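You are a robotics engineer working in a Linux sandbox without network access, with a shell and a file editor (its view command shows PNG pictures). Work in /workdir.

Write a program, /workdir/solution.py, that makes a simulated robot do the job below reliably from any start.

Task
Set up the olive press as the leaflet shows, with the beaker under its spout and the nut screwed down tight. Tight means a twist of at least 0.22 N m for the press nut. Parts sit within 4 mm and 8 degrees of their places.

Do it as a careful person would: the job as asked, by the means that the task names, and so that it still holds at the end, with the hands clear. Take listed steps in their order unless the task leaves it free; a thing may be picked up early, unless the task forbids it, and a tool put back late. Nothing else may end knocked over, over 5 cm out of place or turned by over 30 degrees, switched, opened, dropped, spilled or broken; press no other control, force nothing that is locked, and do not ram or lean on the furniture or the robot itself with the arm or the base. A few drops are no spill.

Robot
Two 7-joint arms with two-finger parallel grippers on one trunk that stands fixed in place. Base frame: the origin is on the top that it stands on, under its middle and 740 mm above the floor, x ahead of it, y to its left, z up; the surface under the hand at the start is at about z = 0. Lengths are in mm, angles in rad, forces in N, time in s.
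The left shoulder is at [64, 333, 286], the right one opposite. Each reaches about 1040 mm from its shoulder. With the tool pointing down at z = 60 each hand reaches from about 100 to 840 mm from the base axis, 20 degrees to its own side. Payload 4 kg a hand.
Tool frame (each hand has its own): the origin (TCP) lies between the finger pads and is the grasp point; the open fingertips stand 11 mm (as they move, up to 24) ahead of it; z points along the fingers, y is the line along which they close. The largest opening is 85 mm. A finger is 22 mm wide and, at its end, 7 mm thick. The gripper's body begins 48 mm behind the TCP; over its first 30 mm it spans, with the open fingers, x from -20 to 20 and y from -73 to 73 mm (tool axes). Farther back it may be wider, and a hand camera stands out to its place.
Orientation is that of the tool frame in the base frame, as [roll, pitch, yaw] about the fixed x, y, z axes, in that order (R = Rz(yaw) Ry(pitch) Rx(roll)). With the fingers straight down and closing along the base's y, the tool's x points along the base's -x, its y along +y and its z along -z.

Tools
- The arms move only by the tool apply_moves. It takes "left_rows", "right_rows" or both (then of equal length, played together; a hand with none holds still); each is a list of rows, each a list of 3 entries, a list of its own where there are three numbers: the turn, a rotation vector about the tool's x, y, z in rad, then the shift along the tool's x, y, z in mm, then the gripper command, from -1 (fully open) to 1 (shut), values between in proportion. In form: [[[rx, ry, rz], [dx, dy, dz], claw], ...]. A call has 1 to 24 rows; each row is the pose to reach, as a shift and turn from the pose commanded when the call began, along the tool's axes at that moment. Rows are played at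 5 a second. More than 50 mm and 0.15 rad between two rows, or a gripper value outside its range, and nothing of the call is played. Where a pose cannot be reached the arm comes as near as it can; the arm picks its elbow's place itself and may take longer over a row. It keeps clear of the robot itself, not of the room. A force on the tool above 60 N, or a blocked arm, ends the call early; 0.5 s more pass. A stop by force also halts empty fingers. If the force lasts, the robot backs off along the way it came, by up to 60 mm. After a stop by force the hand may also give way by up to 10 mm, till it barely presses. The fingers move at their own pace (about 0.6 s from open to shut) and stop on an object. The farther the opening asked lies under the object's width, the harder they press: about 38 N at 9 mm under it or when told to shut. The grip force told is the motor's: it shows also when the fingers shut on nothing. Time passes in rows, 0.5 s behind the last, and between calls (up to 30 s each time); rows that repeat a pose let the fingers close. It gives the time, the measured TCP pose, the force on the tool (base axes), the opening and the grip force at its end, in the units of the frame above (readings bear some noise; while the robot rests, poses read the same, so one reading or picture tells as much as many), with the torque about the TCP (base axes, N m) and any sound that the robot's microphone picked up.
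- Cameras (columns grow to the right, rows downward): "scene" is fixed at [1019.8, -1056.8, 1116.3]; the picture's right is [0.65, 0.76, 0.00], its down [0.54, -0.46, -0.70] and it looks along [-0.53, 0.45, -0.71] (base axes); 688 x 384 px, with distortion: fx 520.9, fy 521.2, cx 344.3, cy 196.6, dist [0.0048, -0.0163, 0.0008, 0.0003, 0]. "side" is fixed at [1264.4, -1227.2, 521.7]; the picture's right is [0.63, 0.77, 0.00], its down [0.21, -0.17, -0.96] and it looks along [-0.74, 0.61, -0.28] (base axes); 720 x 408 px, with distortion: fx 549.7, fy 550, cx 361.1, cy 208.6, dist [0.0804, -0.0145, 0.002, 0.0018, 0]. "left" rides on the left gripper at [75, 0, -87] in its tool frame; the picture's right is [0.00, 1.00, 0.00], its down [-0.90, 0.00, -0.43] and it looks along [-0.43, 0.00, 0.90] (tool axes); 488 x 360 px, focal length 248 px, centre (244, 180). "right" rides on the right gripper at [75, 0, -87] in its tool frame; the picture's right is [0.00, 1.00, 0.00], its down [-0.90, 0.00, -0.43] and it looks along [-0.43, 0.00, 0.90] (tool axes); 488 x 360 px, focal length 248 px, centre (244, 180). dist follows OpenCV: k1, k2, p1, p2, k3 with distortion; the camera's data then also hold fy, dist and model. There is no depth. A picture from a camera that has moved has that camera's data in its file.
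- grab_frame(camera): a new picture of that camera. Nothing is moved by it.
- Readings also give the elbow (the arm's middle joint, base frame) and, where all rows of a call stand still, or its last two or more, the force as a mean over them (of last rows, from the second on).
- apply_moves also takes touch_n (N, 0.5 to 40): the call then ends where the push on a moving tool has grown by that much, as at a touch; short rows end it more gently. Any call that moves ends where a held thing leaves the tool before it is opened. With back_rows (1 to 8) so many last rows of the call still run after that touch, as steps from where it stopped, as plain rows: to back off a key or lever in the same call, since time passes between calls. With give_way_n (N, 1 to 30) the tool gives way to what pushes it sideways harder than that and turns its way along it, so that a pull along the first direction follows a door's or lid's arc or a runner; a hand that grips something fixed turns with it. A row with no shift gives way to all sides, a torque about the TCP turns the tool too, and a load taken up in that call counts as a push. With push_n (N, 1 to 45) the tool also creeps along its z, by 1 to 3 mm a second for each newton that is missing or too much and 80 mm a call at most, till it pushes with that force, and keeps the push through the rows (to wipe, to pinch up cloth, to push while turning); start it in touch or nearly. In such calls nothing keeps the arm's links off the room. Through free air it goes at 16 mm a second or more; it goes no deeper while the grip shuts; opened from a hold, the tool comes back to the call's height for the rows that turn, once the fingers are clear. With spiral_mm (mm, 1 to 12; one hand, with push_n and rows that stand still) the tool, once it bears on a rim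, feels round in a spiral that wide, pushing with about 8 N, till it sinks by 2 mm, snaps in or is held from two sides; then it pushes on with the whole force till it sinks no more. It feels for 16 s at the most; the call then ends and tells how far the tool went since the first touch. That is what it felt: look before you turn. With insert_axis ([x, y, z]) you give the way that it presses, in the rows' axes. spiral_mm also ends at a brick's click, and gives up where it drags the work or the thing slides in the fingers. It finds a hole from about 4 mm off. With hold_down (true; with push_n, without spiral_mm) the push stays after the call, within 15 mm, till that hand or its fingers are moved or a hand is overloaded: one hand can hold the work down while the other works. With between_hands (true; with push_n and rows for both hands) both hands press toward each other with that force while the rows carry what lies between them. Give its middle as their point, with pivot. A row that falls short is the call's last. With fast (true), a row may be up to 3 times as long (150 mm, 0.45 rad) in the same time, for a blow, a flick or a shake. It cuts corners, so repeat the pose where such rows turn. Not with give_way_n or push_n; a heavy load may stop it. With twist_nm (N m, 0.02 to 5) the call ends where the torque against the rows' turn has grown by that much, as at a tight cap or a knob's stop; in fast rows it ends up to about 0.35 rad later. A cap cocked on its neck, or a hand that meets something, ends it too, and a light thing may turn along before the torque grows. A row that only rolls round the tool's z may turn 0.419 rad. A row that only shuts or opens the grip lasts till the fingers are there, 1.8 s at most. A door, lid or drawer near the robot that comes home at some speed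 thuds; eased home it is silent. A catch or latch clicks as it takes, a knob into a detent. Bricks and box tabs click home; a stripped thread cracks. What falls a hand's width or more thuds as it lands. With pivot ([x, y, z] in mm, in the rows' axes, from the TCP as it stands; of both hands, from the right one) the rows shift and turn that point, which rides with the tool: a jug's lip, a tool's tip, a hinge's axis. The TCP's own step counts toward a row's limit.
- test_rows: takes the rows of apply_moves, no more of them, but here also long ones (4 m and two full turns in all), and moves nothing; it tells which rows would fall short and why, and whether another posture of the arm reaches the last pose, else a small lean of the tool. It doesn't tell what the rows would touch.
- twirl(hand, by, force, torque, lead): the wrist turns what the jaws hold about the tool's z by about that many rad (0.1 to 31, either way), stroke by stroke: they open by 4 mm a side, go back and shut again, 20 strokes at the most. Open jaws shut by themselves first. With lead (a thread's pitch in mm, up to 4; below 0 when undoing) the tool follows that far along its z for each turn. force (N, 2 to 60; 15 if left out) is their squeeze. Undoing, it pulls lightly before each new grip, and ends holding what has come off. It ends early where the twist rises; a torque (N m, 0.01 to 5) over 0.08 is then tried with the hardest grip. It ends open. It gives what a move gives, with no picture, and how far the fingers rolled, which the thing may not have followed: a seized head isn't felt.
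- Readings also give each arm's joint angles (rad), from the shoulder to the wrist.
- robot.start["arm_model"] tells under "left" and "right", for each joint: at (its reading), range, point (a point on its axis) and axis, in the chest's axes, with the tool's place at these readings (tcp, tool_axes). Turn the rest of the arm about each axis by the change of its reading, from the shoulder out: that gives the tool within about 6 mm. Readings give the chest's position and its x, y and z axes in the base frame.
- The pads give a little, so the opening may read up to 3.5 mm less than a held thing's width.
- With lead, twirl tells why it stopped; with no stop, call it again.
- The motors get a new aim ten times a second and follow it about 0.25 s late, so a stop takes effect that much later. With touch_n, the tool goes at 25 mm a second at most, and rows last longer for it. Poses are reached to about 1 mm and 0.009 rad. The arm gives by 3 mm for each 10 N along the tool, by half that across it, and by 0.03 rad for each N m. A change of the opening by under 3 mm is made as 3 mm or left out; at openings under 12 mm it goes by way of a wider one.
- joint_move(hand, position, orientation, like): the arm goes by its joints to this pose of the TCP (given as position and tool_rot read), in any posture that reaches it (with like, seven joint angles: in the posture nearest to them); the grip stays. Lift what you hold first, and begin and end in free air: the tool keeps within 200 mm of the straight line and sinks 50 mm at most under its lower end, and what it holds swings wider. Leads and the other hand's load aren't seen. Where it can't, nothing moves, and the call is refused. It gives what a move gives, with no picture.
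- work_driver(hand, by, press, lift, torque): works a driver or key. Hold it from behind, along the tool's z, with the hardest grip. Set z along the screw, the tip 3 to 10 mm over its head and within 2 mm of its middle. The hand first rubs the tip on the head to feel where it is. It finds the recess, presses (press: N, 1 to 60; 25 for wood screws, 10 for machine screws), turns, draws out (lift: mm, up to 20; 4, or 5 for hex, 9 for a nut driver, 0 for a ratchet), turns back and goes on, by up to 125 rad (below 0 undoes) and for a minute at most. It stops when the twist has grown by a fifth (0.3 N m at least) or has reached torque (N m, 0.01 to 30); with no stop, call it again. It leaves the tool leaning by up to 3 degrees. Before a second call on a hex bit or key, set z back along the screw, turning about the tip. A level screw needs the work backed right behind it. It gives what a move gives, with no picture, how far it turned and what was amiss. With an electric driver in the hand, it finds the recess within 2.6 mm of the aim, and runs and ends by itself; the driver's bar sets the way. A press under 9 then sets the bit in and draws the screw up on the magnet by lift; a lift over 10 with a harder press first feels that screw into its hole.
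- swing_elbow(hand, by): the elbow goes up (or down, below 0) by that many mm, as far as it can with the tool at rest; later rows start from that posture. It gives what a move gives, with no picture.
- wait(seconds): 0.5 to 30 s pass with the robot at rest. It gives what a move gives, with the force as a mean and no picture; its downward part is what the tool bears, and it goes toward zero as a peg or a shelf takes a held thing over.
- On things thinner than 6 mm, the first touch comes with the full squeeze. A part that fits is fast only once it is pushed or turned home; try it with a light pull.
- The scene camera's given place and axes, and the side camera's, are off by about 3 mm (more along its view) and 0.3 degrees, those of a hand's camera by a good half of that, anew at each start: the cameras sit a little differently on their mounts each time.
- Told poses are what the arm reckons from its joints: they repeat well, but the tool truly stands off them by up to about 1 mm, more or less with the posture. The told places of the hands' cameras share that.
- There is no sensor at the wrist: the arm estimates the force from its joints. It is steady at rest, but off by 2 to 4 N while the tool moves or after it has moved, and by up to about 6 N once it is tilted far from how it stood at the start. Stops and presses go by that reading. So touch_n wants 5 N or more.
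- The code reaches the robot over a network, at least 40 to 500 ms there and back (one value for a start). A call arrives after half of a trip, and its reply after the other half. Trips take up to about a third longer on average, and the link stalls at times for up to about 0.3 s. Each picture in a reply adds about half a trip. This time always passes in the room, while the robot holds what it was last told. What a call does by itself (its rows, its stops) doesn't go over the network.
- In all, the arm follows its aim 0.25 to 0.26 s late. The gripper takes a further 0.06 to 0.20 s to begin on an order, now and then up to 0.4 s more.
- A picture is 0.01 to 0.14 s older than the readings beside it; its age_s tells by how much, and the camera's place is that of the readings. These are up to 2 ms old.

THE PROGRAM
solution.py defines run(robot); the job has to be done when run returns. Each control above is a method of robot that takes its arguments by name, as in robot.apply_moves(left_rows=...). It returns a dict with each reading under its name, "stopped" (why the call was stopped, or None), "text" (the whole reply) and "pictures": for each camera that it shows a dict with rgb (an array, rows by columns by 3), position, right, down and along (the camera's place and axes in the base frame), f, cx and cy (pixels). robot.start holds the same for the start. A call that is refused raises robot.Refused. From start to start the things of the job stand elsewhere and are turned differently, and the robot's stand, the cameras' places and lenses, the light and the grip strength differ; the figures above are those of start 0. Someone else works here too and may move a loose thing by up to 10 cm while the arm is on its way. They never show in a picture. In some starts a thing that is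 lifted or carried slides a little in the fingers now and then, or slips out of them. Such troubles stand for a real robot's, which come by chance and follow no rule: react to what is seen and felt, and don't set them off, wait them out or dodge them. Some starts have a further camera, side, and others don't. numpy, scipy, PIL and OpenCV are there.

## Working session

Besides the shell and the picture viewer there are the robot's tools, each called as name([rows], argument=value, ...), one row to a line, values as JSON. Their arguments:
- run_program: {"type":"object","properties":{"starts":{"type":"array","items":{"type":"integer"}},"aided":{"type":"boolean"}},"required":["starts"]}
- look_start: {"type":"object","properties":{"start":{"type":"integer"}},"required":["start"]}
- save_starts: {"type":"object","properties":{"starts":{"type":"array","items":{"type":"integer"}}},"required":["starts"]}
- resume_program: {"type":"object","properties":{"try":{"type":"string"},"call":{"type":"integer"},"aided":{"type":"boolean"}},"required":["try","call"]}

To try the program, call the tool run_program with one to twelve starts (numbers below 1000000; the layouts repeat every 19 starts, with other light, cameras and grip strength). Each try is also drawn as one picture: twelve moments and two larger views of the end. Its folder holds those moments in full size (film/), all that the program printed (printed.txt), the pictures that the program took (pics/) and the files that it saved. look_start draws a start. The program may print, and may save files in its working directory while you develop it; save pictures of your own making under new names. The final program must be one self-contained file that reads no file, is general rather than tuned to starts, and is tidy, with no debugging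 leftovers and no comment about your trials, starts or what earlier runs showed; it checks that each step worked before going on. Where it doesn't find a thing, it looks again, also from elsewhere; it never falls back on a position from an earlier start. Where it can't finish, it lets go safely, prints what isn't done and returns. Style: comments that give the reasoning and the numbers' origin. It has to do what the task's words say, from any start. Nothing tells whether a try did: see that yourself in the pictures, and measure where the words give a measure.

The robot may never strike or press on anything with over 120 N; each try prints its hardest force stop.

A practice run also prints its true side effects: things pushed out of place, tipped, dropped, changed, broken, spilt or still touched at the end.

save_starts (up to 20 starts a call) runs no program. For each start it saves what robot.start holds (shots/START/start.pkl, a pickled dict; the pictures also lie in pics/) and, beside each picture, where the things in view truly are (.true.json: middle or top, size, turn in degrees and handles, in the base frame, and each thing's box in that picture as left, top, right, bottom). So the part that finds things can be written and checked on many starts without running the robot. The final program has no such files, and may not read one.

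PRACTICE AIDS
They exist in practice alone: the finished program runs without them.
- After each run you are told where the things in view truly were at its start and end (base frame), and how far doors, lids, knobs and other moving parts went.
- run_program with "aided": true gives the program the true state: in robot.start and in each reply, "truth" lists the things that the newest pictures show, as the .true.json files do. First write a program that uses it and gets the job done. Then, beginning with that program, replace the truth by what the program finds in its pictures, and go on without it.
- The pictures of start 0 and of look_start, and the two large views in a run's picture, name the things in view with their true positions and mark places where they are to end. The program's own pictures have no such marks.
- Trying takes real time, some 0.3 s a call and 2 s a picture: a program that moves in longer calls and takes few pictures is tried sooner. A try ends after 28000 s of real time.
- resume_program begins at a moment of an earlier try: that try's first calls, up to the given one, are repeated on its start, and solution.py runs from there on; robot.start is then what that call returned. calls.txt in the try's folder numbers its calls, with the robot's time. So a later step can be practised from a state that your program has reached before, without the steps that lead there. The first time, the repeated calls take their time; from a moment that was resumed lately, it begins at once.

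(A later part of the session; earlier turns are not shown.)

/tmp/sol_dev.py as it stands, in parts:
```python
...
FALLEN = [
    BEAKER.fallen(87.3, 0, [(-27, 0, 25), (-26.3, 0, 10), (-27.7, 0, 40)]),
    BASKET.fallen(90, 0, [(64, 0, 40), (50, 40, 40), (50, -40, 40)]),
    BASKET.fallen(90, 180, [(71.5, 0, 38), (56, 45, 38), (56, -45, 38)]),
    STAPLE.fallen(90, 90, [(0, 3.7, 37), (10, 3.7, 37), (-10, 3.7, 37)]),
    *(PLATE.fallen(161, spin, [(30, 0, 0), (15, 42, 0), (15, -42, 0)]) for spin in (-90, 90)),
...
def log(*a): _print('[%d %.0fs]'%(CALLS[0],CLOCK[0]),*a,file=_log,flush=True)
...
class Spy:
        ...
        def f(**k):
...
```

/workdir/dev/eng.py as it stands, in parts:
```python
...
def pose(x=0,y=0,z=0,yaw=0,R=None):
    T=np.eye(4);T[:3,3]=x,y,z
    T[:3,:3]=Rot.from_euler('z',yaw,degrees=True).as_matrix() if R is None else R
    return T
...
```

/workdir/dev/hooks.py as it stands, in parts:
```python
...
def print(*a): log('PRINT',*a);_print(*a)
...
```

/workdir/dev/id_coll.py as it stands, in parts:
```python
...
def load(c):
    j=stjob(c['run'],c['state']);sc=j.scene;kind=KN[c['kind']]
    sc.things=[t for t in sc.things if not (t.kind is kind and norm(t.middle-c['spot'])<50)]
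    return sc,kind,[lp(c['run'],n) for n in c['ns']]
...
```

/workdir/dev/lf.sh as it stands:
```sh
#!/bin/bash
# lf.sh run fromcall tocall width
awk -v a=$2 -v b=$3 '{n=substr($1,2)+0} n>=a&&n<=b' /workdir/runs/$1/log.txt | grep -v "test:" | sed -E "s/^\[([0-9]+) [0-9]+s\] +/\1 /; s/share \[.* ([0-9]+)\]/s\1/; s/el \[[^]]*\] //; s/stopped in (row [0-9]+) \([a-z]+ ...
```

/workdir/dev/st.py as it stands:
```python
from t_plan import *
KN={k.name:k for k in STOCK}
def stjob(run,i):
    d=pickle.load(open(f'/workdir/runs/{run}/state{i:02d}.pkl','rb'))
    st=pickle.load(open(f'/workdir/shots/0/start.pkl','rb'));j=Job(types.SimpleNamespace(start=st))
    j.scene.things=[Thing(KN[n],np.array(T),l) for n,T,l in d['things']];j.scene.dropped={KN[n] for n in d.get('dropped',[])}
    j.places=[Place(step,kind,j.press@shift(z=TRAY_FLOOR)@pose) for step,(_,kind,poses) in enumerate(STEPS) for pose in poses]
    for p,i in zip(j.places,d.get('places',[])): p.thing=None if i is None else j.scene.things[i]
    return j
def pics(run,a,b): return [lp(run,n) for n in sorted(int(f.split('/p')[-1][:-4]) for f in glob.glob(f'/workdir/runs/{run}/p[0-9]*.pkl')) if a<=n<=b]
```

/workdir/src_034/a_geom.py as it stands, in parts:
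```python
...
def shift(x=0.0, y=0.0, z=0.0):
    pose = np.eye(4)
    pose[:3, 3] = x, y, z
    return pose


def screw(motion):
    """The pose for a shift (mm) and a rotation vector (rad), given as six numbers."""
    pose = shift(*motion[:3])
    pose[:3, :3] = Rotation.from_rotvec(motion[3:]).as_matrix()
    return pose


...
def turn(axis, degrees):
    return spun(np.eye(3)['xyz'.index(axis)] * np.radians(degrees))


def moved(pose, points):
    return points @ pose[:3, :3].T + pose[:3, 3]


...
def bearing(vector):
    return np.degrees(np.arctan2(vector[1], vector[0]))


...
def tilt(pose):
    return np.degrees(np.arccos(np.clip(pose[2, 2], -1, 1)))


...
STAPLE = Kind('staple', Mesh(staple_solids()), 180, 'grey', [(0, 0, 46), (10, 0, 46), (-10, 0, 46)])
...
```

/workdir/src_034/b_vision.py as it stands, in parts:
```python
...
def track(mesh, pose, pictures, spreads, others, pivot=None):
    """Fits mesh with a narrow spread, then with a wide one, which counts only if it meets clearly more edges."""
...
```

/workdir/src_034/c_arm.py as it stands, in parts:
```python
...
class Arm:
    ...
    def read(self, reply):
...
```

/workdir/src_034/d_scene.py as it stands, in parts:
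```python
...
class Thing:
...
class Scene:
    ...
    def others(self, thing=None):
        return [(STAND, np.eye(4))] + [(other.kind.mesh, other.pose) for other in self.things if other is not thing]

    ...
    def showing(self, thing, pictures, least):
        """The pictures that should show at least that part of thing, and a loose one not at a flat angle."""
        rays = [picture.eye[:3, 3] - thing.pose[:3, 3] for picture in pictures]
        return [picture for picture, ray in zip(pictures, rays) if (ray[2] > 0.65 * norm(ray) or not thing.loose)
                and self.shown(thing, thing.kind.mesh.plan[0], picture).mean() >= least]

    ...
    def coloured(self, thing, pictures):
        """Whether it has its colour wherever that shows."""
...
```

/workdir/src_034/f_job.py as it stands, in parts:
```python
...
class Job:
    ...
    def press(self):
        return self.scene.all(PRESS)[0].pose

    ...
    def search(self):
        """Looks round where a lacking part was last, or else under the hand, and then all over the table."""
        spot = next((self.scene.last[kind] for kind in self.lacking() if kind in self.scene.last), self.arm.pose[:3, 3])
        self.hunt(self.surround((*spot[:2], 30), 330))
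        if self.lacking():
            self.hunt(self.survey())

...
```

View /workdir/v/a.png

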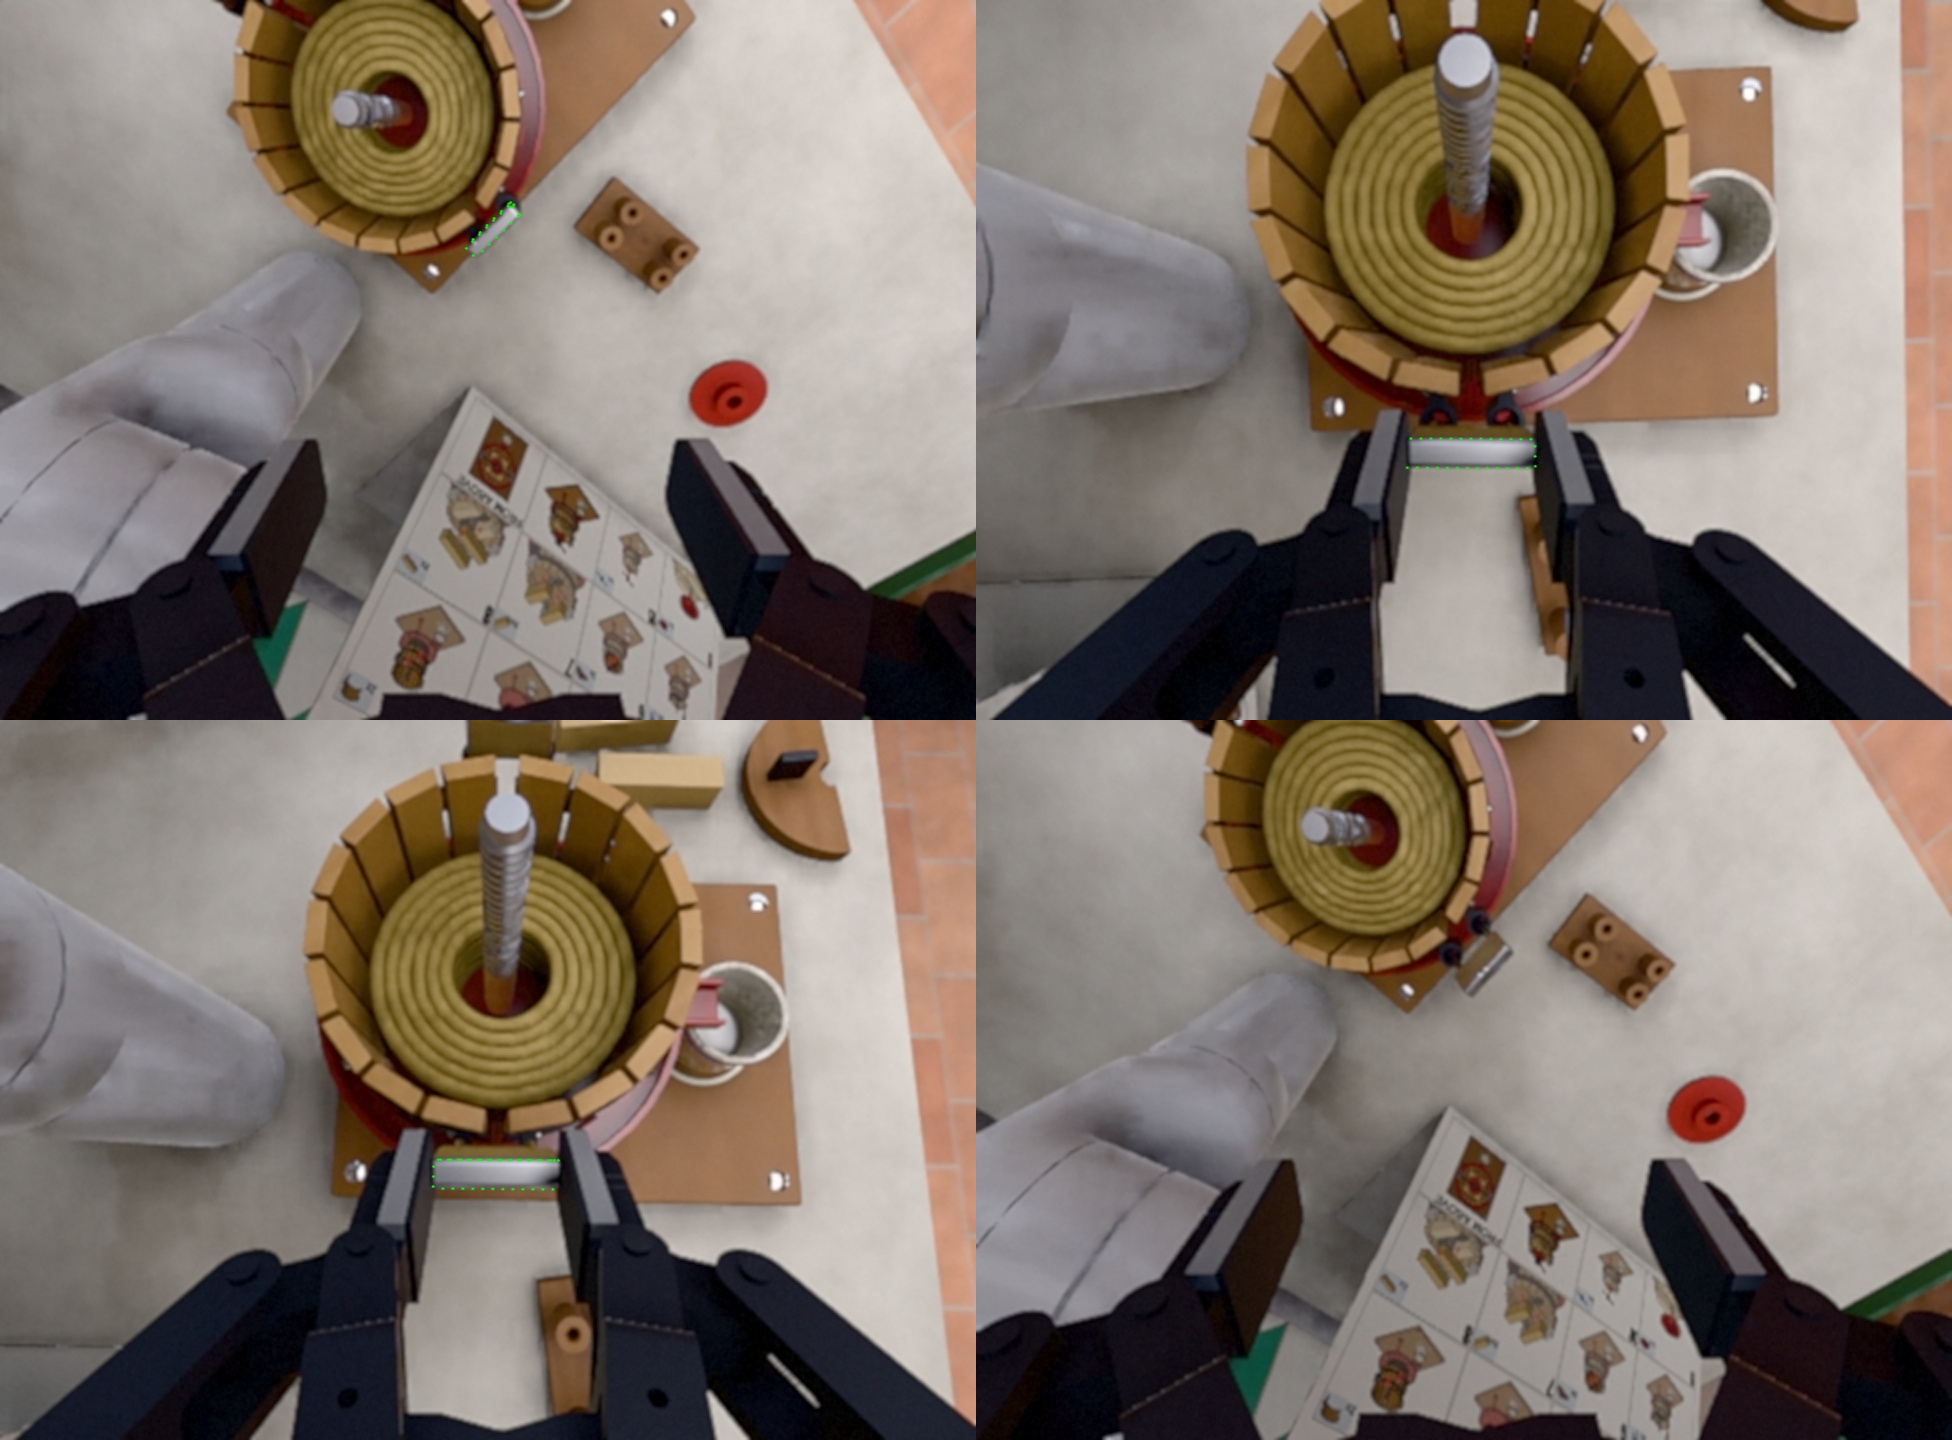

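```bash
cd /workdir && export OMP_NUM_THREADS=1 PYTHONPATH=$PYTHONPATH:dev && cat > dev/t_stp.py <<'E'
from st import *
import re,os,collections
rows=[];cat=collections.Counter()
for d in sorted(glob.glob('runs/02[4-9]_*')+glob.glob('runs/03*_*')):
    if not os.path.exists(d+'/log.txt') or not os.path.exists(d+'/state00.pkl'): continue
    T=sorted((int(f.split('/t')[-1][:-4]),f) for f in glob.glob(d+'/t[0-9]*.pkl'))
    L=open(d+'/log.txt').read();j=stjob(d[5:],0);press=j.press
    for m in re.finditer(r'plan staple (FALLEN[^\n]*?tilt0 )? *(right|left) at \[([^\]]*)\] lean (-?\d+)(.*?)STATE',L,re.S):
        if 'DROP' in m[5] or 'held [' not in m[5]: continue
        z=float(m[3].split()[2]);key=('fallen' if m[1] else 'rest' if z<50 else 'lugs',int(m[4]));cat[key,'n']+=1
        cat[key,'stop']+=bool(re.search(r"touch_n': 9.0\} \[[^\]]* (19|20)\d\.\d*\s*\].*stopped",m[5]));cat[key,'catch']+='catches' in m[5]
    for m in re.finditer(r'\[(\d+) \d+s\]   inspect staple (fresh|other) \[([^\]]*)\] misfit ([\d.]+) share \[[^\]]*\] ?(SECOND)?',L):
        c=int(m[1]);v=np.array(m[3].split(),float);P=press@screw(np.r_[v[:3],np.radians(v[3:])]);mid=moved(P,STAPLE.mesh.middle)
        pl=min((p for p in j.places if p.kind is STAPLE),key=lambda p:norm(p.pose[:3,3]-mid));rel=inv(pl.pose)@P
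        head=moved(rel,np.array([0,0,37.]))-[0,0,37]
        tr=[t for n,f in T if c-25<=n<=c for t in pickle.load(open(f,'rb')) if t['name']=='basket staple' and norm(np.array(t['centre'])-mid)<15]
        t=tr[-1] if tr else None
        if float(m[4])>2.3 or t and t.get('tilt',0)>4: print(d[5:],c,m[2],'misfit',m[4],'tilt %.1f'%tilt(P),'head',head,'yaw %.1f'%((bearing(rel[:,0])+90)%180-90),'| true',t and (t['centre']-moved(pl.pose,STAPLE.mesh.middle),t.get('tilt',0),t['yaw']))
for k in sorted({k for k,_ in cat}): print(k,[cat[k,x] for x in('n','stop','catch')])
sc=stjob('035_start86',10).scene;P=pics('035_start86',500,559)
for ps in (P[:2],P[2:5],P[5:]):
  for lean in (15,25,32):
    th=Thing(STAPLE,shift(244,-389,155)@turn('x',lean)@shift(*-STAPLE.mesh.middle));sh=sc.showing(th,ps,.4)
    T,s=track(STAPLE.mesh,th.pose,sh,[(1,1,1,2,2,2),(2,2,3,5,5,5)],sc.others(),shift(*th.middle));th.pose=T;print(len(sh),lean,th.middle,round(tilt(T)),'%.2f'%s,sc.coloured(th,sh))
E
python3 dev/t_stp.py
```

```text
025_start72 782 fresh misfit 2.5 tilt 3.9 head [-0.9 -0.2 -1.8] yaw -1.9 | true (array([-0.2, -0.7, -0.2]), 0, -91.0)
026_start65 873 other misfit 2.5 tilt 3.9 head [-0.3  1.6  0.6] yaw -0.6 | true (array([-0.3,  1.4, -0.2]), 0, -91.0)
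026_start69 619 fresh misfit 8.7 tilt 1.8 head [-0.7 12.3  3.3] yaw -0.7 | true None
026_start69 717 fresh misfit 2.4 tilt 2.1 head [-0.   1.7  0.3] yaw -3.6 | true (array([-1. ,  1.2, -0.2]), 0, -92.0)
026_start69 732 fresh misfit 7.5 tilt 0.7 head [ 2.4  9.3 -4.7] yaw -2.0 | true None
026_start69 851 fresh misfit 5.8 tilt 4.9 head [2.3 4.5 1.4] yaw 8.1 | true (array([ 2. ,  4.2, -0.2]), 1, -82.0)
027_start66 1081 fresh misfit 2.8 tilt 3.7 head [-0.4  2.   0.1] yaw 1.3 | true (array([-1.1,  1.5, -0.2]), 0, -87.0)
027_start66 1108 other misfit 2.8 tilt 3.7 head [-0.4  2.   0.1] yaw 1.3 | true (array([-0.1,  0.5, -0.2]), 0, -87.0)
027_start69 754 other misfit 3.1 tilt 4.6 head [0.7 1.2 0.6] yaw 3.0 | true (array([ 0.1,  0.3, -0.2]), 0, 94.0)
027_start71 845 fresh misfit 3.5 tilt 2.8 head [0.2 3.5 0.9] yaw 1.4 | true (array([ 0.1,  2.6, -0.2]), 0, -89.0)
027_start71 861 fresh misfit 3.1 tilt 3.9 head [-1.   1.1  2.7] yaw 0.7 | true (array([-1.4,  1.6, -0.2]), 0, 92.0)
027_start71 926 fresh misfit 3.1 tilt 3.9 head [-0.8  1.1  2.8] yaw 0.4 | true (array([-0.4,  1.6, -0.2]), 0, 92.0)
028_start58 885 fresh misfit 2.2 tilt 2.3 head [-2.   1.5  1.1] yaw -0.6 | true (array([-0.1, -0.1, -1.2]), 6, -88.0)
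028_start58 934 fresh misfit 1.9 tilt 4.4 head [-1.9 -0.   0.3] yaw 1.2 | true (array([-0.1, -0.1, -1.2]), 6, -88.0)
028_start58 988 other misfit 1.9 tilt 4.4 head [-1.9 -0.   0.3] yaw 1.2 | true (array([-0.1, -0.1, -1.2]), 6, -88.0)
028_start58 988 fresh misfit 1.7 tilt 4.8 head [-0.5  1.2  0.1] yaw -0.8 | true (array([ 0.5,  0.9, -1.2]), 6, -90.0)
028_start58 1045 fresh misfit 1.9 tilt 4.4 head [-1.8 -0.3  0.2] yaw 1.2 | true (array([-0.1, -0.1, -1.2]), 6, -88.0)
028_start58 1061 fresh misfit 2.8 tilt 6.3 head [-1.  0.  1.] yaw 1.3 | true (array([ 0.5,  0.9, -1.2]), 6, -90.0)
028_start60 915 fresh misfit 3.3 tilt 3.5 head [ 0.   1.9 -0.7] yaw 6.2 | true (array([-1. ,  1.2, -0.2]), 0, -84.0)
028_start60 947 other misfit 3.3 tilt 3.5 head [ 0.   1.9 -0.7] yaw 6.2 | true (array([-1. , -0.8, -0.2]), 0, -85.0)
028_start72 769 fresh misfit 1.8 tilt 1.8 head [ 2.5  0.7 -0.1] yaw -1.3 | true (array([ 1. ,  1.4, -1.2]), 6, 93.0)
028_start72 773 other misfit 1.8 tilt 1.8 head [ 2.5  0.7 -0.1] yaw -1.3 | true (array([ 1. ,  1.4, -1.2]), 6, 93.0)
028_start72 976 other misfit 1.8 tilt 1.8 head [ 2.5  0.7 -0.1] yaw -1.3 | true (array([ 1. ,  1.4, -1.2]), 6, 93.0)
028_start72 1191 other misfit 1.8 tilt 1.8 head [ 2.5  0.7 -0.1] yaw -1.3 | true (array([ 1. ,  1.4, -1.2]), 6, 93.0)
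028_start72 1319 other misfit 1.8 tilt 1.8 head [ 2.5  0.7 -0.1] yaw -1.3 | true (array([ 1. ,  1.4, -1.2]), 6, 93.0)
028_start72 1376 other misfit 1.8 tilt 1.8 head [ 2.5  0.7 -0.1] yaw -1.3 | true (array([ 2. ,  1.4, -1.2]), 6, 94.0)
028_start72 1475 other misfit 3.5 tilt 4.5 head [ 3.9  1.5 -0.4] yaw 4.8 | true (array([ 2. ,  1.4, -1.2]), 6, 95.0)
028_start72 1678 other misfit 3.5 tilt 4.5 head [ 3.9  1.5 -0.4] yaw 4.8 | true (array([ 2. ,  1.4, -1.2]), 6, 95.0)
028_start72 1890 other misfit 3.5 tilt 4.5 head [ 3.9  1.5 -0.4] yaw 4.8 | true (array([ 2. ,  1.4, -1.2]), 6, 95.0)
028_start72 2098 other misfit 3.5 tilt 4.5 head [ 3.9  1.5 -0.4] yaw 4.8 | true (array([ 2. ,  1.4, -1.2]), 6, 95.0)
028_start72 2296 other misfit 3.5 tilt 4.5 head [ 3.9  1.5 -0.4] yaw 4.8 | true (array([ 2. ,  1.4, -1.2]), 6, 95.0)
028_start72 2506 other misfit 3.5 tilt 4.5 head [ 3.9  1.5 -0.4] yaw 4.8 | true (array([ 2. ,  1.4, -1.2]), 6, 95.0)
028_start72 2719 other misfit 3.5 tilt 4.5 head [ 3.9  1.5 -0.4] yaw 4.8 | true (array([ 2. ,  1.4, -1.2]), 6, 95.0)
033_start77 815 fresh misfit 4.6 tilt 6.3 head [ 1.4 -1.   2.8] yaw -3.2 | true (array([ 0.2, -0.7, -0.2]), 0, -92.0)
033_start77 885 fresh misfit 3.8 tilt 6.5 head [1.  1.2 2.8] yaw -3.1 | true (array([ 0.2,  1.3, -0.2]), 0, -92.0)
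033_start77 971 fresh misfit 3.8 tilt 6.6 head [0.8 1.  2.7] yaw -3.1 | true (array([ 0.2,  1.3, -0.2]), 0, -93.0)
033_start79 1186 fresh misfit 3.2 tilt 5.2 head [ 0.  -1.1  0.5] yaw -2.7 | true (array([ 0.9,  0.1, -0.2]), 0, 88.0)
035_start83 592 other misfit 2.9 tilt 4.2 head [-0.1  1.8 -0.4] yaw 1.6 | true (array([ 0.1,  1.5, -0.2]), 0, -89.0)
035_start83 607 fresh misfit 2.4 tilt 7.2 head [ 0.7  0.9 -0.1] yaw 0.6 | true (array([ 1. ,  1.5, -0.2]), 0, 92.0)
035_start86 393 fresh misfit 2.4 tilt 3.8 head [1.4 0.9 0.5] yaw -1.5 | true (array([ 1.3,  0.7, -0.2]), 0, -91.0)
035_start86 433 other misfit 2.4 tilt 3.8 head [1.7 0.7 0.6] yaw -1.2 | true (array([ 1.3,  0.7, -0.2]), 0, -92.0)
035_start86 448 fresh misfit 3.0 tilt 5.6 head [-1.4 -0.6  0.3] yaw -1.8 | true (array([-0.9, -0.3, -0.2]), 0, 88.0)
035_start86 499 other misfit 3.1 tilt 2.5 head [2.1 1.3 1.9] yaw -0.8 | true (array([ 2.3,  1.7, -0.2]), 0, -90.0)
035_start86 781 other misfit 3.0 tilt 3.8 head [ 1.2  1.9 -0.6] yaw 2.3 | true (array([ 1.3,  1.7, -0.2]), 0, -88.0)
035_start86 979 other misfit 3.0 tilt 3.8 head [ 1.2  1.9 -0.6] yaw 2.3 | true (array([ 1.3,  1.7, -0.2]), 0, -88.0)
035_start86 1182 other misfit 3.0 tilt 3.8 head [ 1.2  1.9 -0.6] yaw 2.3 | true (array([ 1.3,  1.7, -0.2]), 0, -88.0)
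035_start86 1391 other misfit 3.0 tilt 3.8 head [ 1.2  1.9 -0.6] yaw 2.3 | true (array([ 1.3,  1.7, -0.2]), 0, -88.0)
035_start86 1593 other misfit 3.0 tilt 3.8 head [ 1.2  1.9 -0.6] yaw 2.3 | true (array([ 1.3,  1.7, -0.2]), 0, -88.0)
035_start86 1772 other misfit 3.0 tilt 3.8 head [ 1.2  1.9 -0.6] yaw 2.3 | true (array([ 1.3,  1.7, -0.2]), 0, -88.0)
035_start86 1972 other misfit 3.0 tilt 3.8 head [ 1.2  1.9 -0.6] yaw 2.3 | true (array([ 1.3,  1.7, -0.2]), 0, -88.0)
035_start86 2176 other misfit 3.0 tilt 3.8 head [ 1.2  1.9 -0.6] yaw 2.3 | true (array([ 1.3,  1.7, -0.2]), 0, -88.0)
035_start86 2375 other misfit 3.0 tilt 3.8 head [ 1.2  1.9 -0.6] yaw 2.3 | true (array([ 1.3,  1.7, -0.2]), 0, -88.0)
035_start86 2573 other misfit 3.0 tilt 3.8 head [ 1.2  1.9 -0.6] yaw 2.3 | true (array([ 1.3,  1.7, -0.2]), 0, -88.0)
('fallen', -60) [3, 0, 0]
('fallen', -45) [2, 0, 0]
('fallen', -30) [1, 0, 0]
('fallen', 0) [1, 0, 0]
('fallen', 30) [5, 3, 3]
('fallen', 45) [3, 0, 1]
('lugs', 0) [3, 0, 0]
('lugs', 30) [2, 0, 0]
('rest', -15) [38, 5, 1]
('rest', 0) [3, 0, 0]
2 15 [ 243.6 -390.8  155.1] 9 0.85 False
2 25 [ 244.3 -388.6  154.8] 25 0.91 False
2 32 [ 244.4 -387.8  154.7] 28 0.90 False
3 15 [ 244.8 -389.8  154.9] 21 0.70 False
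3 25 [ 244.6 -388.7  155.7] 25 0.72 False
3 32 [ 244.5 -387.7  156.4] 33 0.69 False
3 15 [ 244.  -389.1  155.4] 11 0.72 False
3 25 [ 244.2 -388.   155.5] 27 0.76 False
3 32 [ 244.2 -387.5  155.2] 28 0.75 False
```

```bash
cd /workdir && grep -h "Setback" runs/02[4-9]_*/printed.txt runs/03*_*/printed.txt | sed 's/(stopped.*//' | sort | uniq -c | sort -rn | head -24; grep -c "slid too far" runs/02[4-9]_*/printed.txt runs/03*_*/printed.txt | grep -v ":0"; for r in runs/02[4-9]_* runs/03*_*; do [ -f $r/log.txt ] && echo $r $(awk '/ plan /{m=($4=="mat");f=1} m&&f&&/held \[/{gsub(/[\[\]]/," ");print $8"/"$NF;f=0}' $r/log.txt | tr '\n' ' '); done | tail -42; dev/lf.sh 035_start83 130 153 190
```

```text
    146 Setback: forced drop.
     86 Setback: the right arm did not arrive 
     39 Setback: no staple is in sight.
     38 Setback: no arm can move the staple.
     21 Setback: no arm can move the basket half.
     20 Setback: the basket half is not in the fingers.
     17 Setback: no arm can move the half plate.
      9 Setback: the beaker or something near it has been moved.
      8 Setback: the left arm did not arrive 
      6 Setback: the staple catches on something.
      6 Setback: the basket half or something near it has been moved.
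      6 Setback: no basket half is in sight.
      5 Setback: the staple or something near it has been moved.
      5 Setback: the left arm did not arrive (None).
      4 Setback: the fingers did not close on the staple.
      3 Setback: the mat has slid too far for the hand to get in with it.
      3 Setback: no beaker is in sight.
      2 Setback: the staple is not where it was put.
      2 Setback: the staple is not in the fingers.
      2 Setback: the mat is not in the fingers.
      2 Setback: the half plate is not in the fingers.
      2 Setback: the fingers did not close on the mat.
      2 Setback: the fingers did not close on the block.
      2 Setback: the beaker does not sit in the fingers as it should.
runs/026_start64/printed.txt:1
runs/035_start83/printed.txt:3
runs/025_start64 -0./39.2 -5.8/39.7 -0.3/40.3
runs/025_start65 0./0.0
runs/025_start67 -0.7/40.8 -1.9/39.3 -5./39.6
runs/025_start68
runs/025_start69 0.5/40.7 -1.1/38.9 -0.4/40.7
runs/025_start70 -0.3/40.3 -0.1/39.0 -0.3/39.0
runs/025_start71 -0./39.2 0./41.3
runs/025_start72 -0.1/40.8 -1.3/40.4 -0./39.2
runs/026_start64 0.4/39.2 -6.6/39.7 -0.4/41.3
runs/026_start65 0.1/40.8 0.1/41.1 0./0.0
runs/026_start66 -0./40.7 10.6/41.1 -0.7/40.7
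runs/026_start67 -0.4/40.8 -2.7/40.0
runs/026_start68 -0.7/39.0 -1.5/39.0 -1.1/39.0
runs/026_start69 -0.7/41.1 0.5/40.7
runs/026_start70 -0.2/40.3 -0.4/39.0 -0.3/38.7
runs/026_start71 -0.2/41.3 -0.5/40.3 -0./39.2
runs/027_start64 -3.3/39.2 -7.1/39.2
runs/027_start65 -0.3/40.3 -0.2/41.1
runs/027_start66 -0./40.7 -0.6/41.1
runs/027_start67 -0.2/40.4
runs/027_start68 0.2/39.0 -0.9/39.0
runs/027_start69 -0.7/41.1 0.7/40.7
runs/027_start70 -1.5/40.3 -0.7/39.0
runs/027_start71 0.2/40.3 -1./40.8
runs/028_start54 0.2/40.8 -0.3/40.8
runs/028_start55 0.1/39.3 -3.7/39.3
runs/028_start56 0./39.1 -7.3/40.1
runs/028_start57 -2./39.2 -0.3/40.7
runs/028_start58 -0.8/39.3 -3.9/39.3
runs/028_start59 0.4/38.7 -0./41.1
runs/028_start60 -0.1/41.2 -5.7/39.2
runs/028_start72 -0./41.2 0./39.6
runs/030_start72
runs/031_start54
runs/033_start75 0.1/38.7 0./41.1
runs/033_start76 -4.3/40.9 -5.5/40.9
runs/033_start77 -0.9/39.3 -0.7/39.3
runs/033_start78 -6.2/39.1 -0.4/41.2
runs/033_start79 0./40.3 -0.3/40.8
runs/033_start80 -0.3/41.2 -0.6/40.3
runs/035_start83 -7.9/39.2 8.3/39.2 7.5/40.5 -8.3/40.5 3.2/39.2
runs/035_start86 -0.7/40.3 -0.1/40.9
132 held [0.2 0.2 -7.2 -0.3 -0.5 -1.2] s87 w 53.5
139 TRUTH ('oil beaker', [374.0, -299.0, 39.0], -167, 0)
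139 inspect beaker fresh [127.8 0.4 17.8 0.1 1.3 0. ] misfit 1.4 s88 
139 STATE 1
140 plan mat right at [419.2 -496. 0.2] lean -30 room 19.2/3.4 ease 43/34
148 r 7 t18 [451.6 -481.5 59. ] F [0.3 1. -1.4] w 28.0 1.7 STOP row 7 held
148 PRINT Setback: the right arm did not arrive 
151 r 11 t9 [451.8 -481.7 49.1] F [-0.3 0.4 -0.1] w 0.0 17.8 STOP row 6 force
```

```bash
cd /workdir; ls; wc -l src/*; cat src/d_scene.py
```

```text
dev
mk.py
pics
runs
shots
sol_old4.py
solution.py
solution_034.py
src
src_034
src_old1
src_old2
src_old3
src_old4
src_old5
src_old6
src_old7
start0
v
  322 src/a_geom.py
  299 src/b_vision.py
  187 src/c_arm.py
  232 src/d_scene.py
  155 src/e_grasp.py
  573 src/f_job.py
 1768 total
# ------------------------------------------------------------------------------------------ scene

# In the order in which they are sought: a large thing, once known, explains away what looks like
# a small one on it.
STOCK = {PRESS: 1, LEAFLET: 1, BASKET: 2, MAT: 2, REST: 1, STAPLE: 2, PLATE: 2, DISC: 1, BLOCK: 4, NUT: 1, BEAKER: 1}
# The arms' columns, and the trunk's pole with its clamp.
STAND = Mesh([tube(0, 48, 0, 330, 16, shift(62, y)) for y in (-331, 331)]
             + [tube(0, 62, 0, 130, 16), tube(0, 40, 130, 330, 16)])
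SPINDLE = Mesh([tube(0, 7.5, TRAY_FLOOR, SPINDLE_TOP, 16)])
SURE = 0.6          # of a part's edges so many are met where it truly lies, mostly about 0.9
PROVEN = 0.72       # where a part may just as well not be, clutter meets up to 0.7 of them


@dataclass(eq=False)
class Thing:
    kind: Kind
    pose: np.ndarray
    loose: bool = True      # it lies about on the table, where someone may move it

    @property
    def middle(self):
        return moved(self.pose, self.kind.mesh.middle)

    @property
    def astray(self):
        """Whether it has fallen over or onto something. Only staples stand on their rest."""
        raised = self.kind.mesh.foot(self.pose) > 5 and self.kind is not STAPLE
        return self.loose and (tilt(self.pose) > 5 or raised)

    def rolled(self, degrees):
        """Its like, turned about the x axis through its middle."""
        middle = self.kind.mesh.middle
        return Thing(self.kind, self.pose @ shift(*middle) @ turn('x', degrees) @ shift(*-middle))

    def settle(self):
        """Lays it on the table if it is within 3 mm of that, and a staple flat if it may be."""
        face = self.pose[:3, 1] * np.sign(self.pose[2, 1])
        # So small a part seems to slope by up to 10 degrees along its legs, and by 25 across them.
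        if self.kind is STAPLE and abs(tilt(self.pose) - 90) < 10 and face[2] > np.cos(np.radians(25)):
            pivot = shift(*self.middle)
            self.pose = pivot @ spun(np.cross(face, [0, 0, 1])) @ inv(pivot) @ self.pose
        foot = self.kind.mesh.foot(self.pose)
        self.pose = shift(z=-foot * (foot < 3)) @ self.pose

    def sliding(self, mm, degrees):
        """The spread if it has kept its height and its tilt."""
        return mm, mm, 0.3, 0.1, 0.1, degrees if self.kind.period or tilt(self.pose) > 5 else 0.01


class Scene:
    """What is known to be where."""

    def __init__(self):
        self.things = []
        self.last = {}          # for each kind, where one was before it went out of sight
        self.dropped = set()    # the kinds of which one may lie any way up

    def all(self, kind):
        return [thing for thing in self.things if thing.kind is kind]

    def forget(self, thing):
        self.things = [other for other in self.things if other is not thing]
        self.last[thing.kind] = thing.middle

    def lose(self, thing):
        self.forget(thing)
        self.dropped.add(thing.kind)

    def lacks(self, kind):
        return len(self.all(kind)) < STOCK[kind]

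    def others(self, thing=None):
        return [(STAND, np.eye(4))] + [(other.kind.mesh, other.pose) for other in self.things if other is not thing]

    def cloud(self, thing=None):
        """Points on everything but thing."""
        return np.vstack([moved(pose, mesh.skin) for mesh, pose in self.others(thing)])

    def shown(self, thing, points, picture):
        """Which of these points of thing are in the picture and behind nothing else."""
        eye = inv(picture.eye)
        screens = np.vstack([picture.hand] + [mesh.front(eye @ pose) for mesh, pose in self.others(thing)])
        return picture.shows(moved(eye @ thing.pose, points), screens)

    def showing(self, thing, pictures, least):
        """The pictures that should show at least that part of thing, and a loose one not at a flat angle."""
        rays = [picture.eye[:3, 3] - thing.pose[:3, 3] for picture in pictures]
        return [picture for picture, ray in zip(pictures, rays) if (ray[2] > 0.65 * norm(ray) or not thing.loose)
                and self.shown(thing, thing.kind.mesh.plan[0], picture).mean() >= least]

    def sight(self, thing, pictures, spread, least=0.6, fitter=match):
        """Fits thing. Returns its pose and the share of its edges met, which is None if no picture shows it."""
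        pictures = self.showing(thing, pictures, least)
        if not pictures:
            return thing.pose, None
        starts = [thing.pose] + [thing.pose @ turn('z', angle) for angle in thing.kind.doubles if thing.loose]
        pivot = shift(*thing.pose[:3, 3])
        return max((fitter(thing.kind.mesh, start, pictures, spread, self.others(thing), pivot) for start in starts),
                   key=lambda result: result[1])

    def coloured(self, thing, pictures):
        """Whether it has its colour wherever that shows."""
        spots = thing.kind.mesh.skin[-40:] if thing.astray else np.array(thing.kind.spots, float)
        hues = []
        for picture in pictures:
            shown = spots[self.shown(thing, spots + [0, 0, 0.5], picture)]
            hues.extend(picture.likeness(thing.kind.colour)[picture.pixels(moved(thing.pose, shown))])
        return not hues or np.mean(hues) > 0.6

    def covered(self, thing):
        """Whether something else is known to stand in its place."""
        foot = moved(thing.pose, np.array(thing.kind.spots) * [1, 1, 0] + [0, 0, 4])
        tops = np.vstack([mesh.front(FROM_ABOVE @ pose) for mesh, pose in self.others(thing)])
        return hidden(moved(FROM_ABOVE, foot), tops).any()

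    def guesses(self, kind, pictures):
        """Things of that kind as they may stand, each with the pictures in which to check that."""
        if kind is STAPLE:      # too small to be found alone, but they stand in the sockets of their rest
            return [(Thing(kind, rest.pose @ shift(0, y, 40 - STAPLE_DEPTH)), pictures)
                    for rest in self.all(REST) for y in (-28, 28)]
        return [(Thing(kind, pose, loose=kind not in (PRESS, LEAFLET)), [picture])
                for picture in pictures for pose in picture.guesses(kind, STOCK[kind] + 2)]

    def discover(self, kind, pictures):
        """Adds the things of that kind that stand upright on the table."""
        least, found = 0.35 if kind is LEAFLET else 0.6, []
        for thing, first in self.guesses(kind, pictures):
            repeated = any(share > 0.8 and apart(thing.pose, other.pose)[0] < 4 for share, other in found)
            if repeated or self.covered(thing):
                continue
            thing.pose, share = self.sight(thing, first, thing.sliding(2, 3), least)
            if share and share > 0.45 and self.coloured(thing, first):
                thing.pose, share = self.sight(thing, pictures, thing.sliding(1, 1), least)
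                found.append((share or 0, thing))
        for share, thing in sorted(found, key=lambda entry: -entry[0]):
            sure = self.upright(thing, share, pictures) if kind in self.dropped else share > SURE
            if sure and self.lacks(kind) and not self.covered(thing) and self.coloured(thing, pictures):
                self.things.append(thing)

    def upright(self, thing, share, pictures):
        """Whether a part that may have fallen surely stands as it should. One picture would not tell."""
        if share < 0.8 or len(self.showing(thing, pictures, 0.6)) < 2:
            return False
        if 180 in thing.kind.rolls:
            return True
        rival = thing.rolled(180)
        rival.pose, other = self.sight(rival, pictures, thing.sliding(1, 1))
        return share * self.accounts_for(thing, pictures) > 1.02 * (other or 0) * self.accounts_for(rival, pictures)

    def traced(self, thing, picture, width):
        """The pixels along those edges of thing that should show."""
        eye = inv(picture.eye)
        screens = [mesh.front(eye @ pose) for mesh, pose in self.others(thing)]
        points, _ = picture.outline(thing.kind.mesh, eye @ thing.pose, screens)
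        columns, rows = picture.project(points).round().astype(int).T
        lines = np.zeros(picture.size[::-1], np.uint8)
        lines[rows, columns] = 1
        return cv2.dilate(lines, np.ones((width, width)))

    def accounts_for(self, thing, pictures):
        """The pixels of clear edges on its lines. By the share alone, a pose that hides a lug would do as well."""
        return sum(picture.clear[self.traced(thing, picture, 3) > 0].sum() for picture in pictures)

    def review(self, pictures):
        """Follows the loose things, forgets those that are gone and seeks all that are lacking."""
        for thing in [thing for thing in self.things if thing.loose]:
            pose, share = self.sight(thing, pictures, thing.sliding(1.5, 2))
            if share is not None:
                thing.pose = pose
                if share < SURE - 0.1:
                    self.forget(thing)
        for kind in STOCK:
            if self.lacks(kind):
                self.discover(kind, pictures)

    # ------------------------------------------------- parts that lie any way up, and on anything

    def unexplained(self, kind, picture):
        """The clear edges that no known thing accounts for. Those beside none of that kind's colour count half."""
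        eye, wide = inv(picture.eye), np.ones((5, 5))
        # The drawings of the leaflet and the thread of the spindle could pass for anything.
        faces = [thing.kind.mesh.front(eye @ thing.pose) for thing in self.all(LEAFLET) + self.all(kind)]
        faces += [SPINDLE.front(eye @ press.pose) for press in self.all(PRESS)]
        known = cv2.dilate(picture.mask(np.vstack([picture.hand, STAND.front(eye), *faces])), wide)
        known += sum(self.traced(thing, picture, 5) for thing in self.things)
        return picture.clear * (known == 0) * (1 + cv2.dilate(picture.likeness(kind.colour), wide)) / 2

    def suspects(self, kind, pictures):
        """The likeliest places of such a part: the best matches where unexplained edges of its colour crowd."""
        radius = kind.mesh.radius
        views = [(picture, self.unexplained(kind, picture)) for picture in pictures]
        grid = np.mgrid[TABLE[0]:TABLE[1]:7, TABLE[2]:TABLE[3]:7, 6:SPINDLE_TOP:7].reshape(3, -1).T
        borne = KDTree(self.cloud()[::8]).query(grid, distance_upper_bound=radius / 2)[0] < radius
        grid = grid[borne | (grid[:, 2] < 0.75 * radius)]
        crowds, seen = [], []
        for picture, wanted in views:
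            edges = np.maximum(2 * wanted - 1, 0) * picture.edges[0] ** (3 if kind is STAPLE else 1)    # steel gleams
            crowd = cv2.GaussianBlur(edges, (0, 0), radius * picture.focus / picture.eye[2, 3] / 3)
            pixels = picture.pixels(grid)
            seen.append(np.pad(1 - picture.mask(picture.hand)[1:-1, 1:-1], 1)[pixels][:, 0])
            crowds.append(np.sqrt(crowd)[pixels][:, 0] * seen[-1])
        scores, found = np.sum(crowds, axis=0) / (np.sum(seen, axis=0) + 0.5), []
        if kind in self.last:       # most parts come to rest near where they fell
            scores *= np.interp(norm((grid - self.last[kind])[:, :2], axis=1), [50, 200], [1.3, 1])
        for _ in range(6 if kind.colour == 'grey' else 3):      # every glint is grey
            best = np.argmax(scores)
            showing = [view for view, shown in zip(views, seen) if shown[best]]
            found += tumble(kind.mesh, grid[best], showing)[:1] if showing else []
            scores[norm((grid - grid[best])[:, :2], axis=1) < 1.3 * radius] = 0
        things = [Thing(kind, pose) for _, pose in sorted(found, key=lambda entry: -entry[0])]
        spots = [thing.middle for thing in things if self.coloured(thing, pictures)]
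        return [spot for i, spot in enumerate(spots) if all(norm(spot - better) > radius for better in spots[:i])]

    def identify(self, kind, spot, pictures):
        """Adds the part if close pictures show it near spot, and tells whether they do."""
        mesh, found = kind.mesh, []
        views = [(picture, self.unexplained(kind, picture)) for picture in pictures]
        # Most parts look much the same upside down.
        for (_, pose), angle, flip in itertools.product(tumble(mesh, spot, views), (0, *kind.doubles), (0, 180)):
            likes = [Thing(kind, pose @ turn('z', angle)).rolled(flip + roll) for roll in kind.rolls]
            thing = min(likes, key=lambda like: tilt(like.pose))
            showing = self.showing(thing, pictures, 0.4)
            if len(showing) > 1:
                thing.pose, share = track(mesh, thing.pose, showing, [(1, 1, 1, 2, 2, 2), (2, 2, 3, 5, 5, 5)],
                                          self.others(), shift(*thing.middle))
                if share > PROVEN and mesh.foot(thing.pose) > -5 and self.coloured(thing, showing):
                    found.append((share * self.accounts_for(thing, pictures), thing))
        if found:
            _, thing = max(found, key=lambda entry: entry[0])
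            thing.settle()
            self.things.append(thing)
        return bool(found)
```

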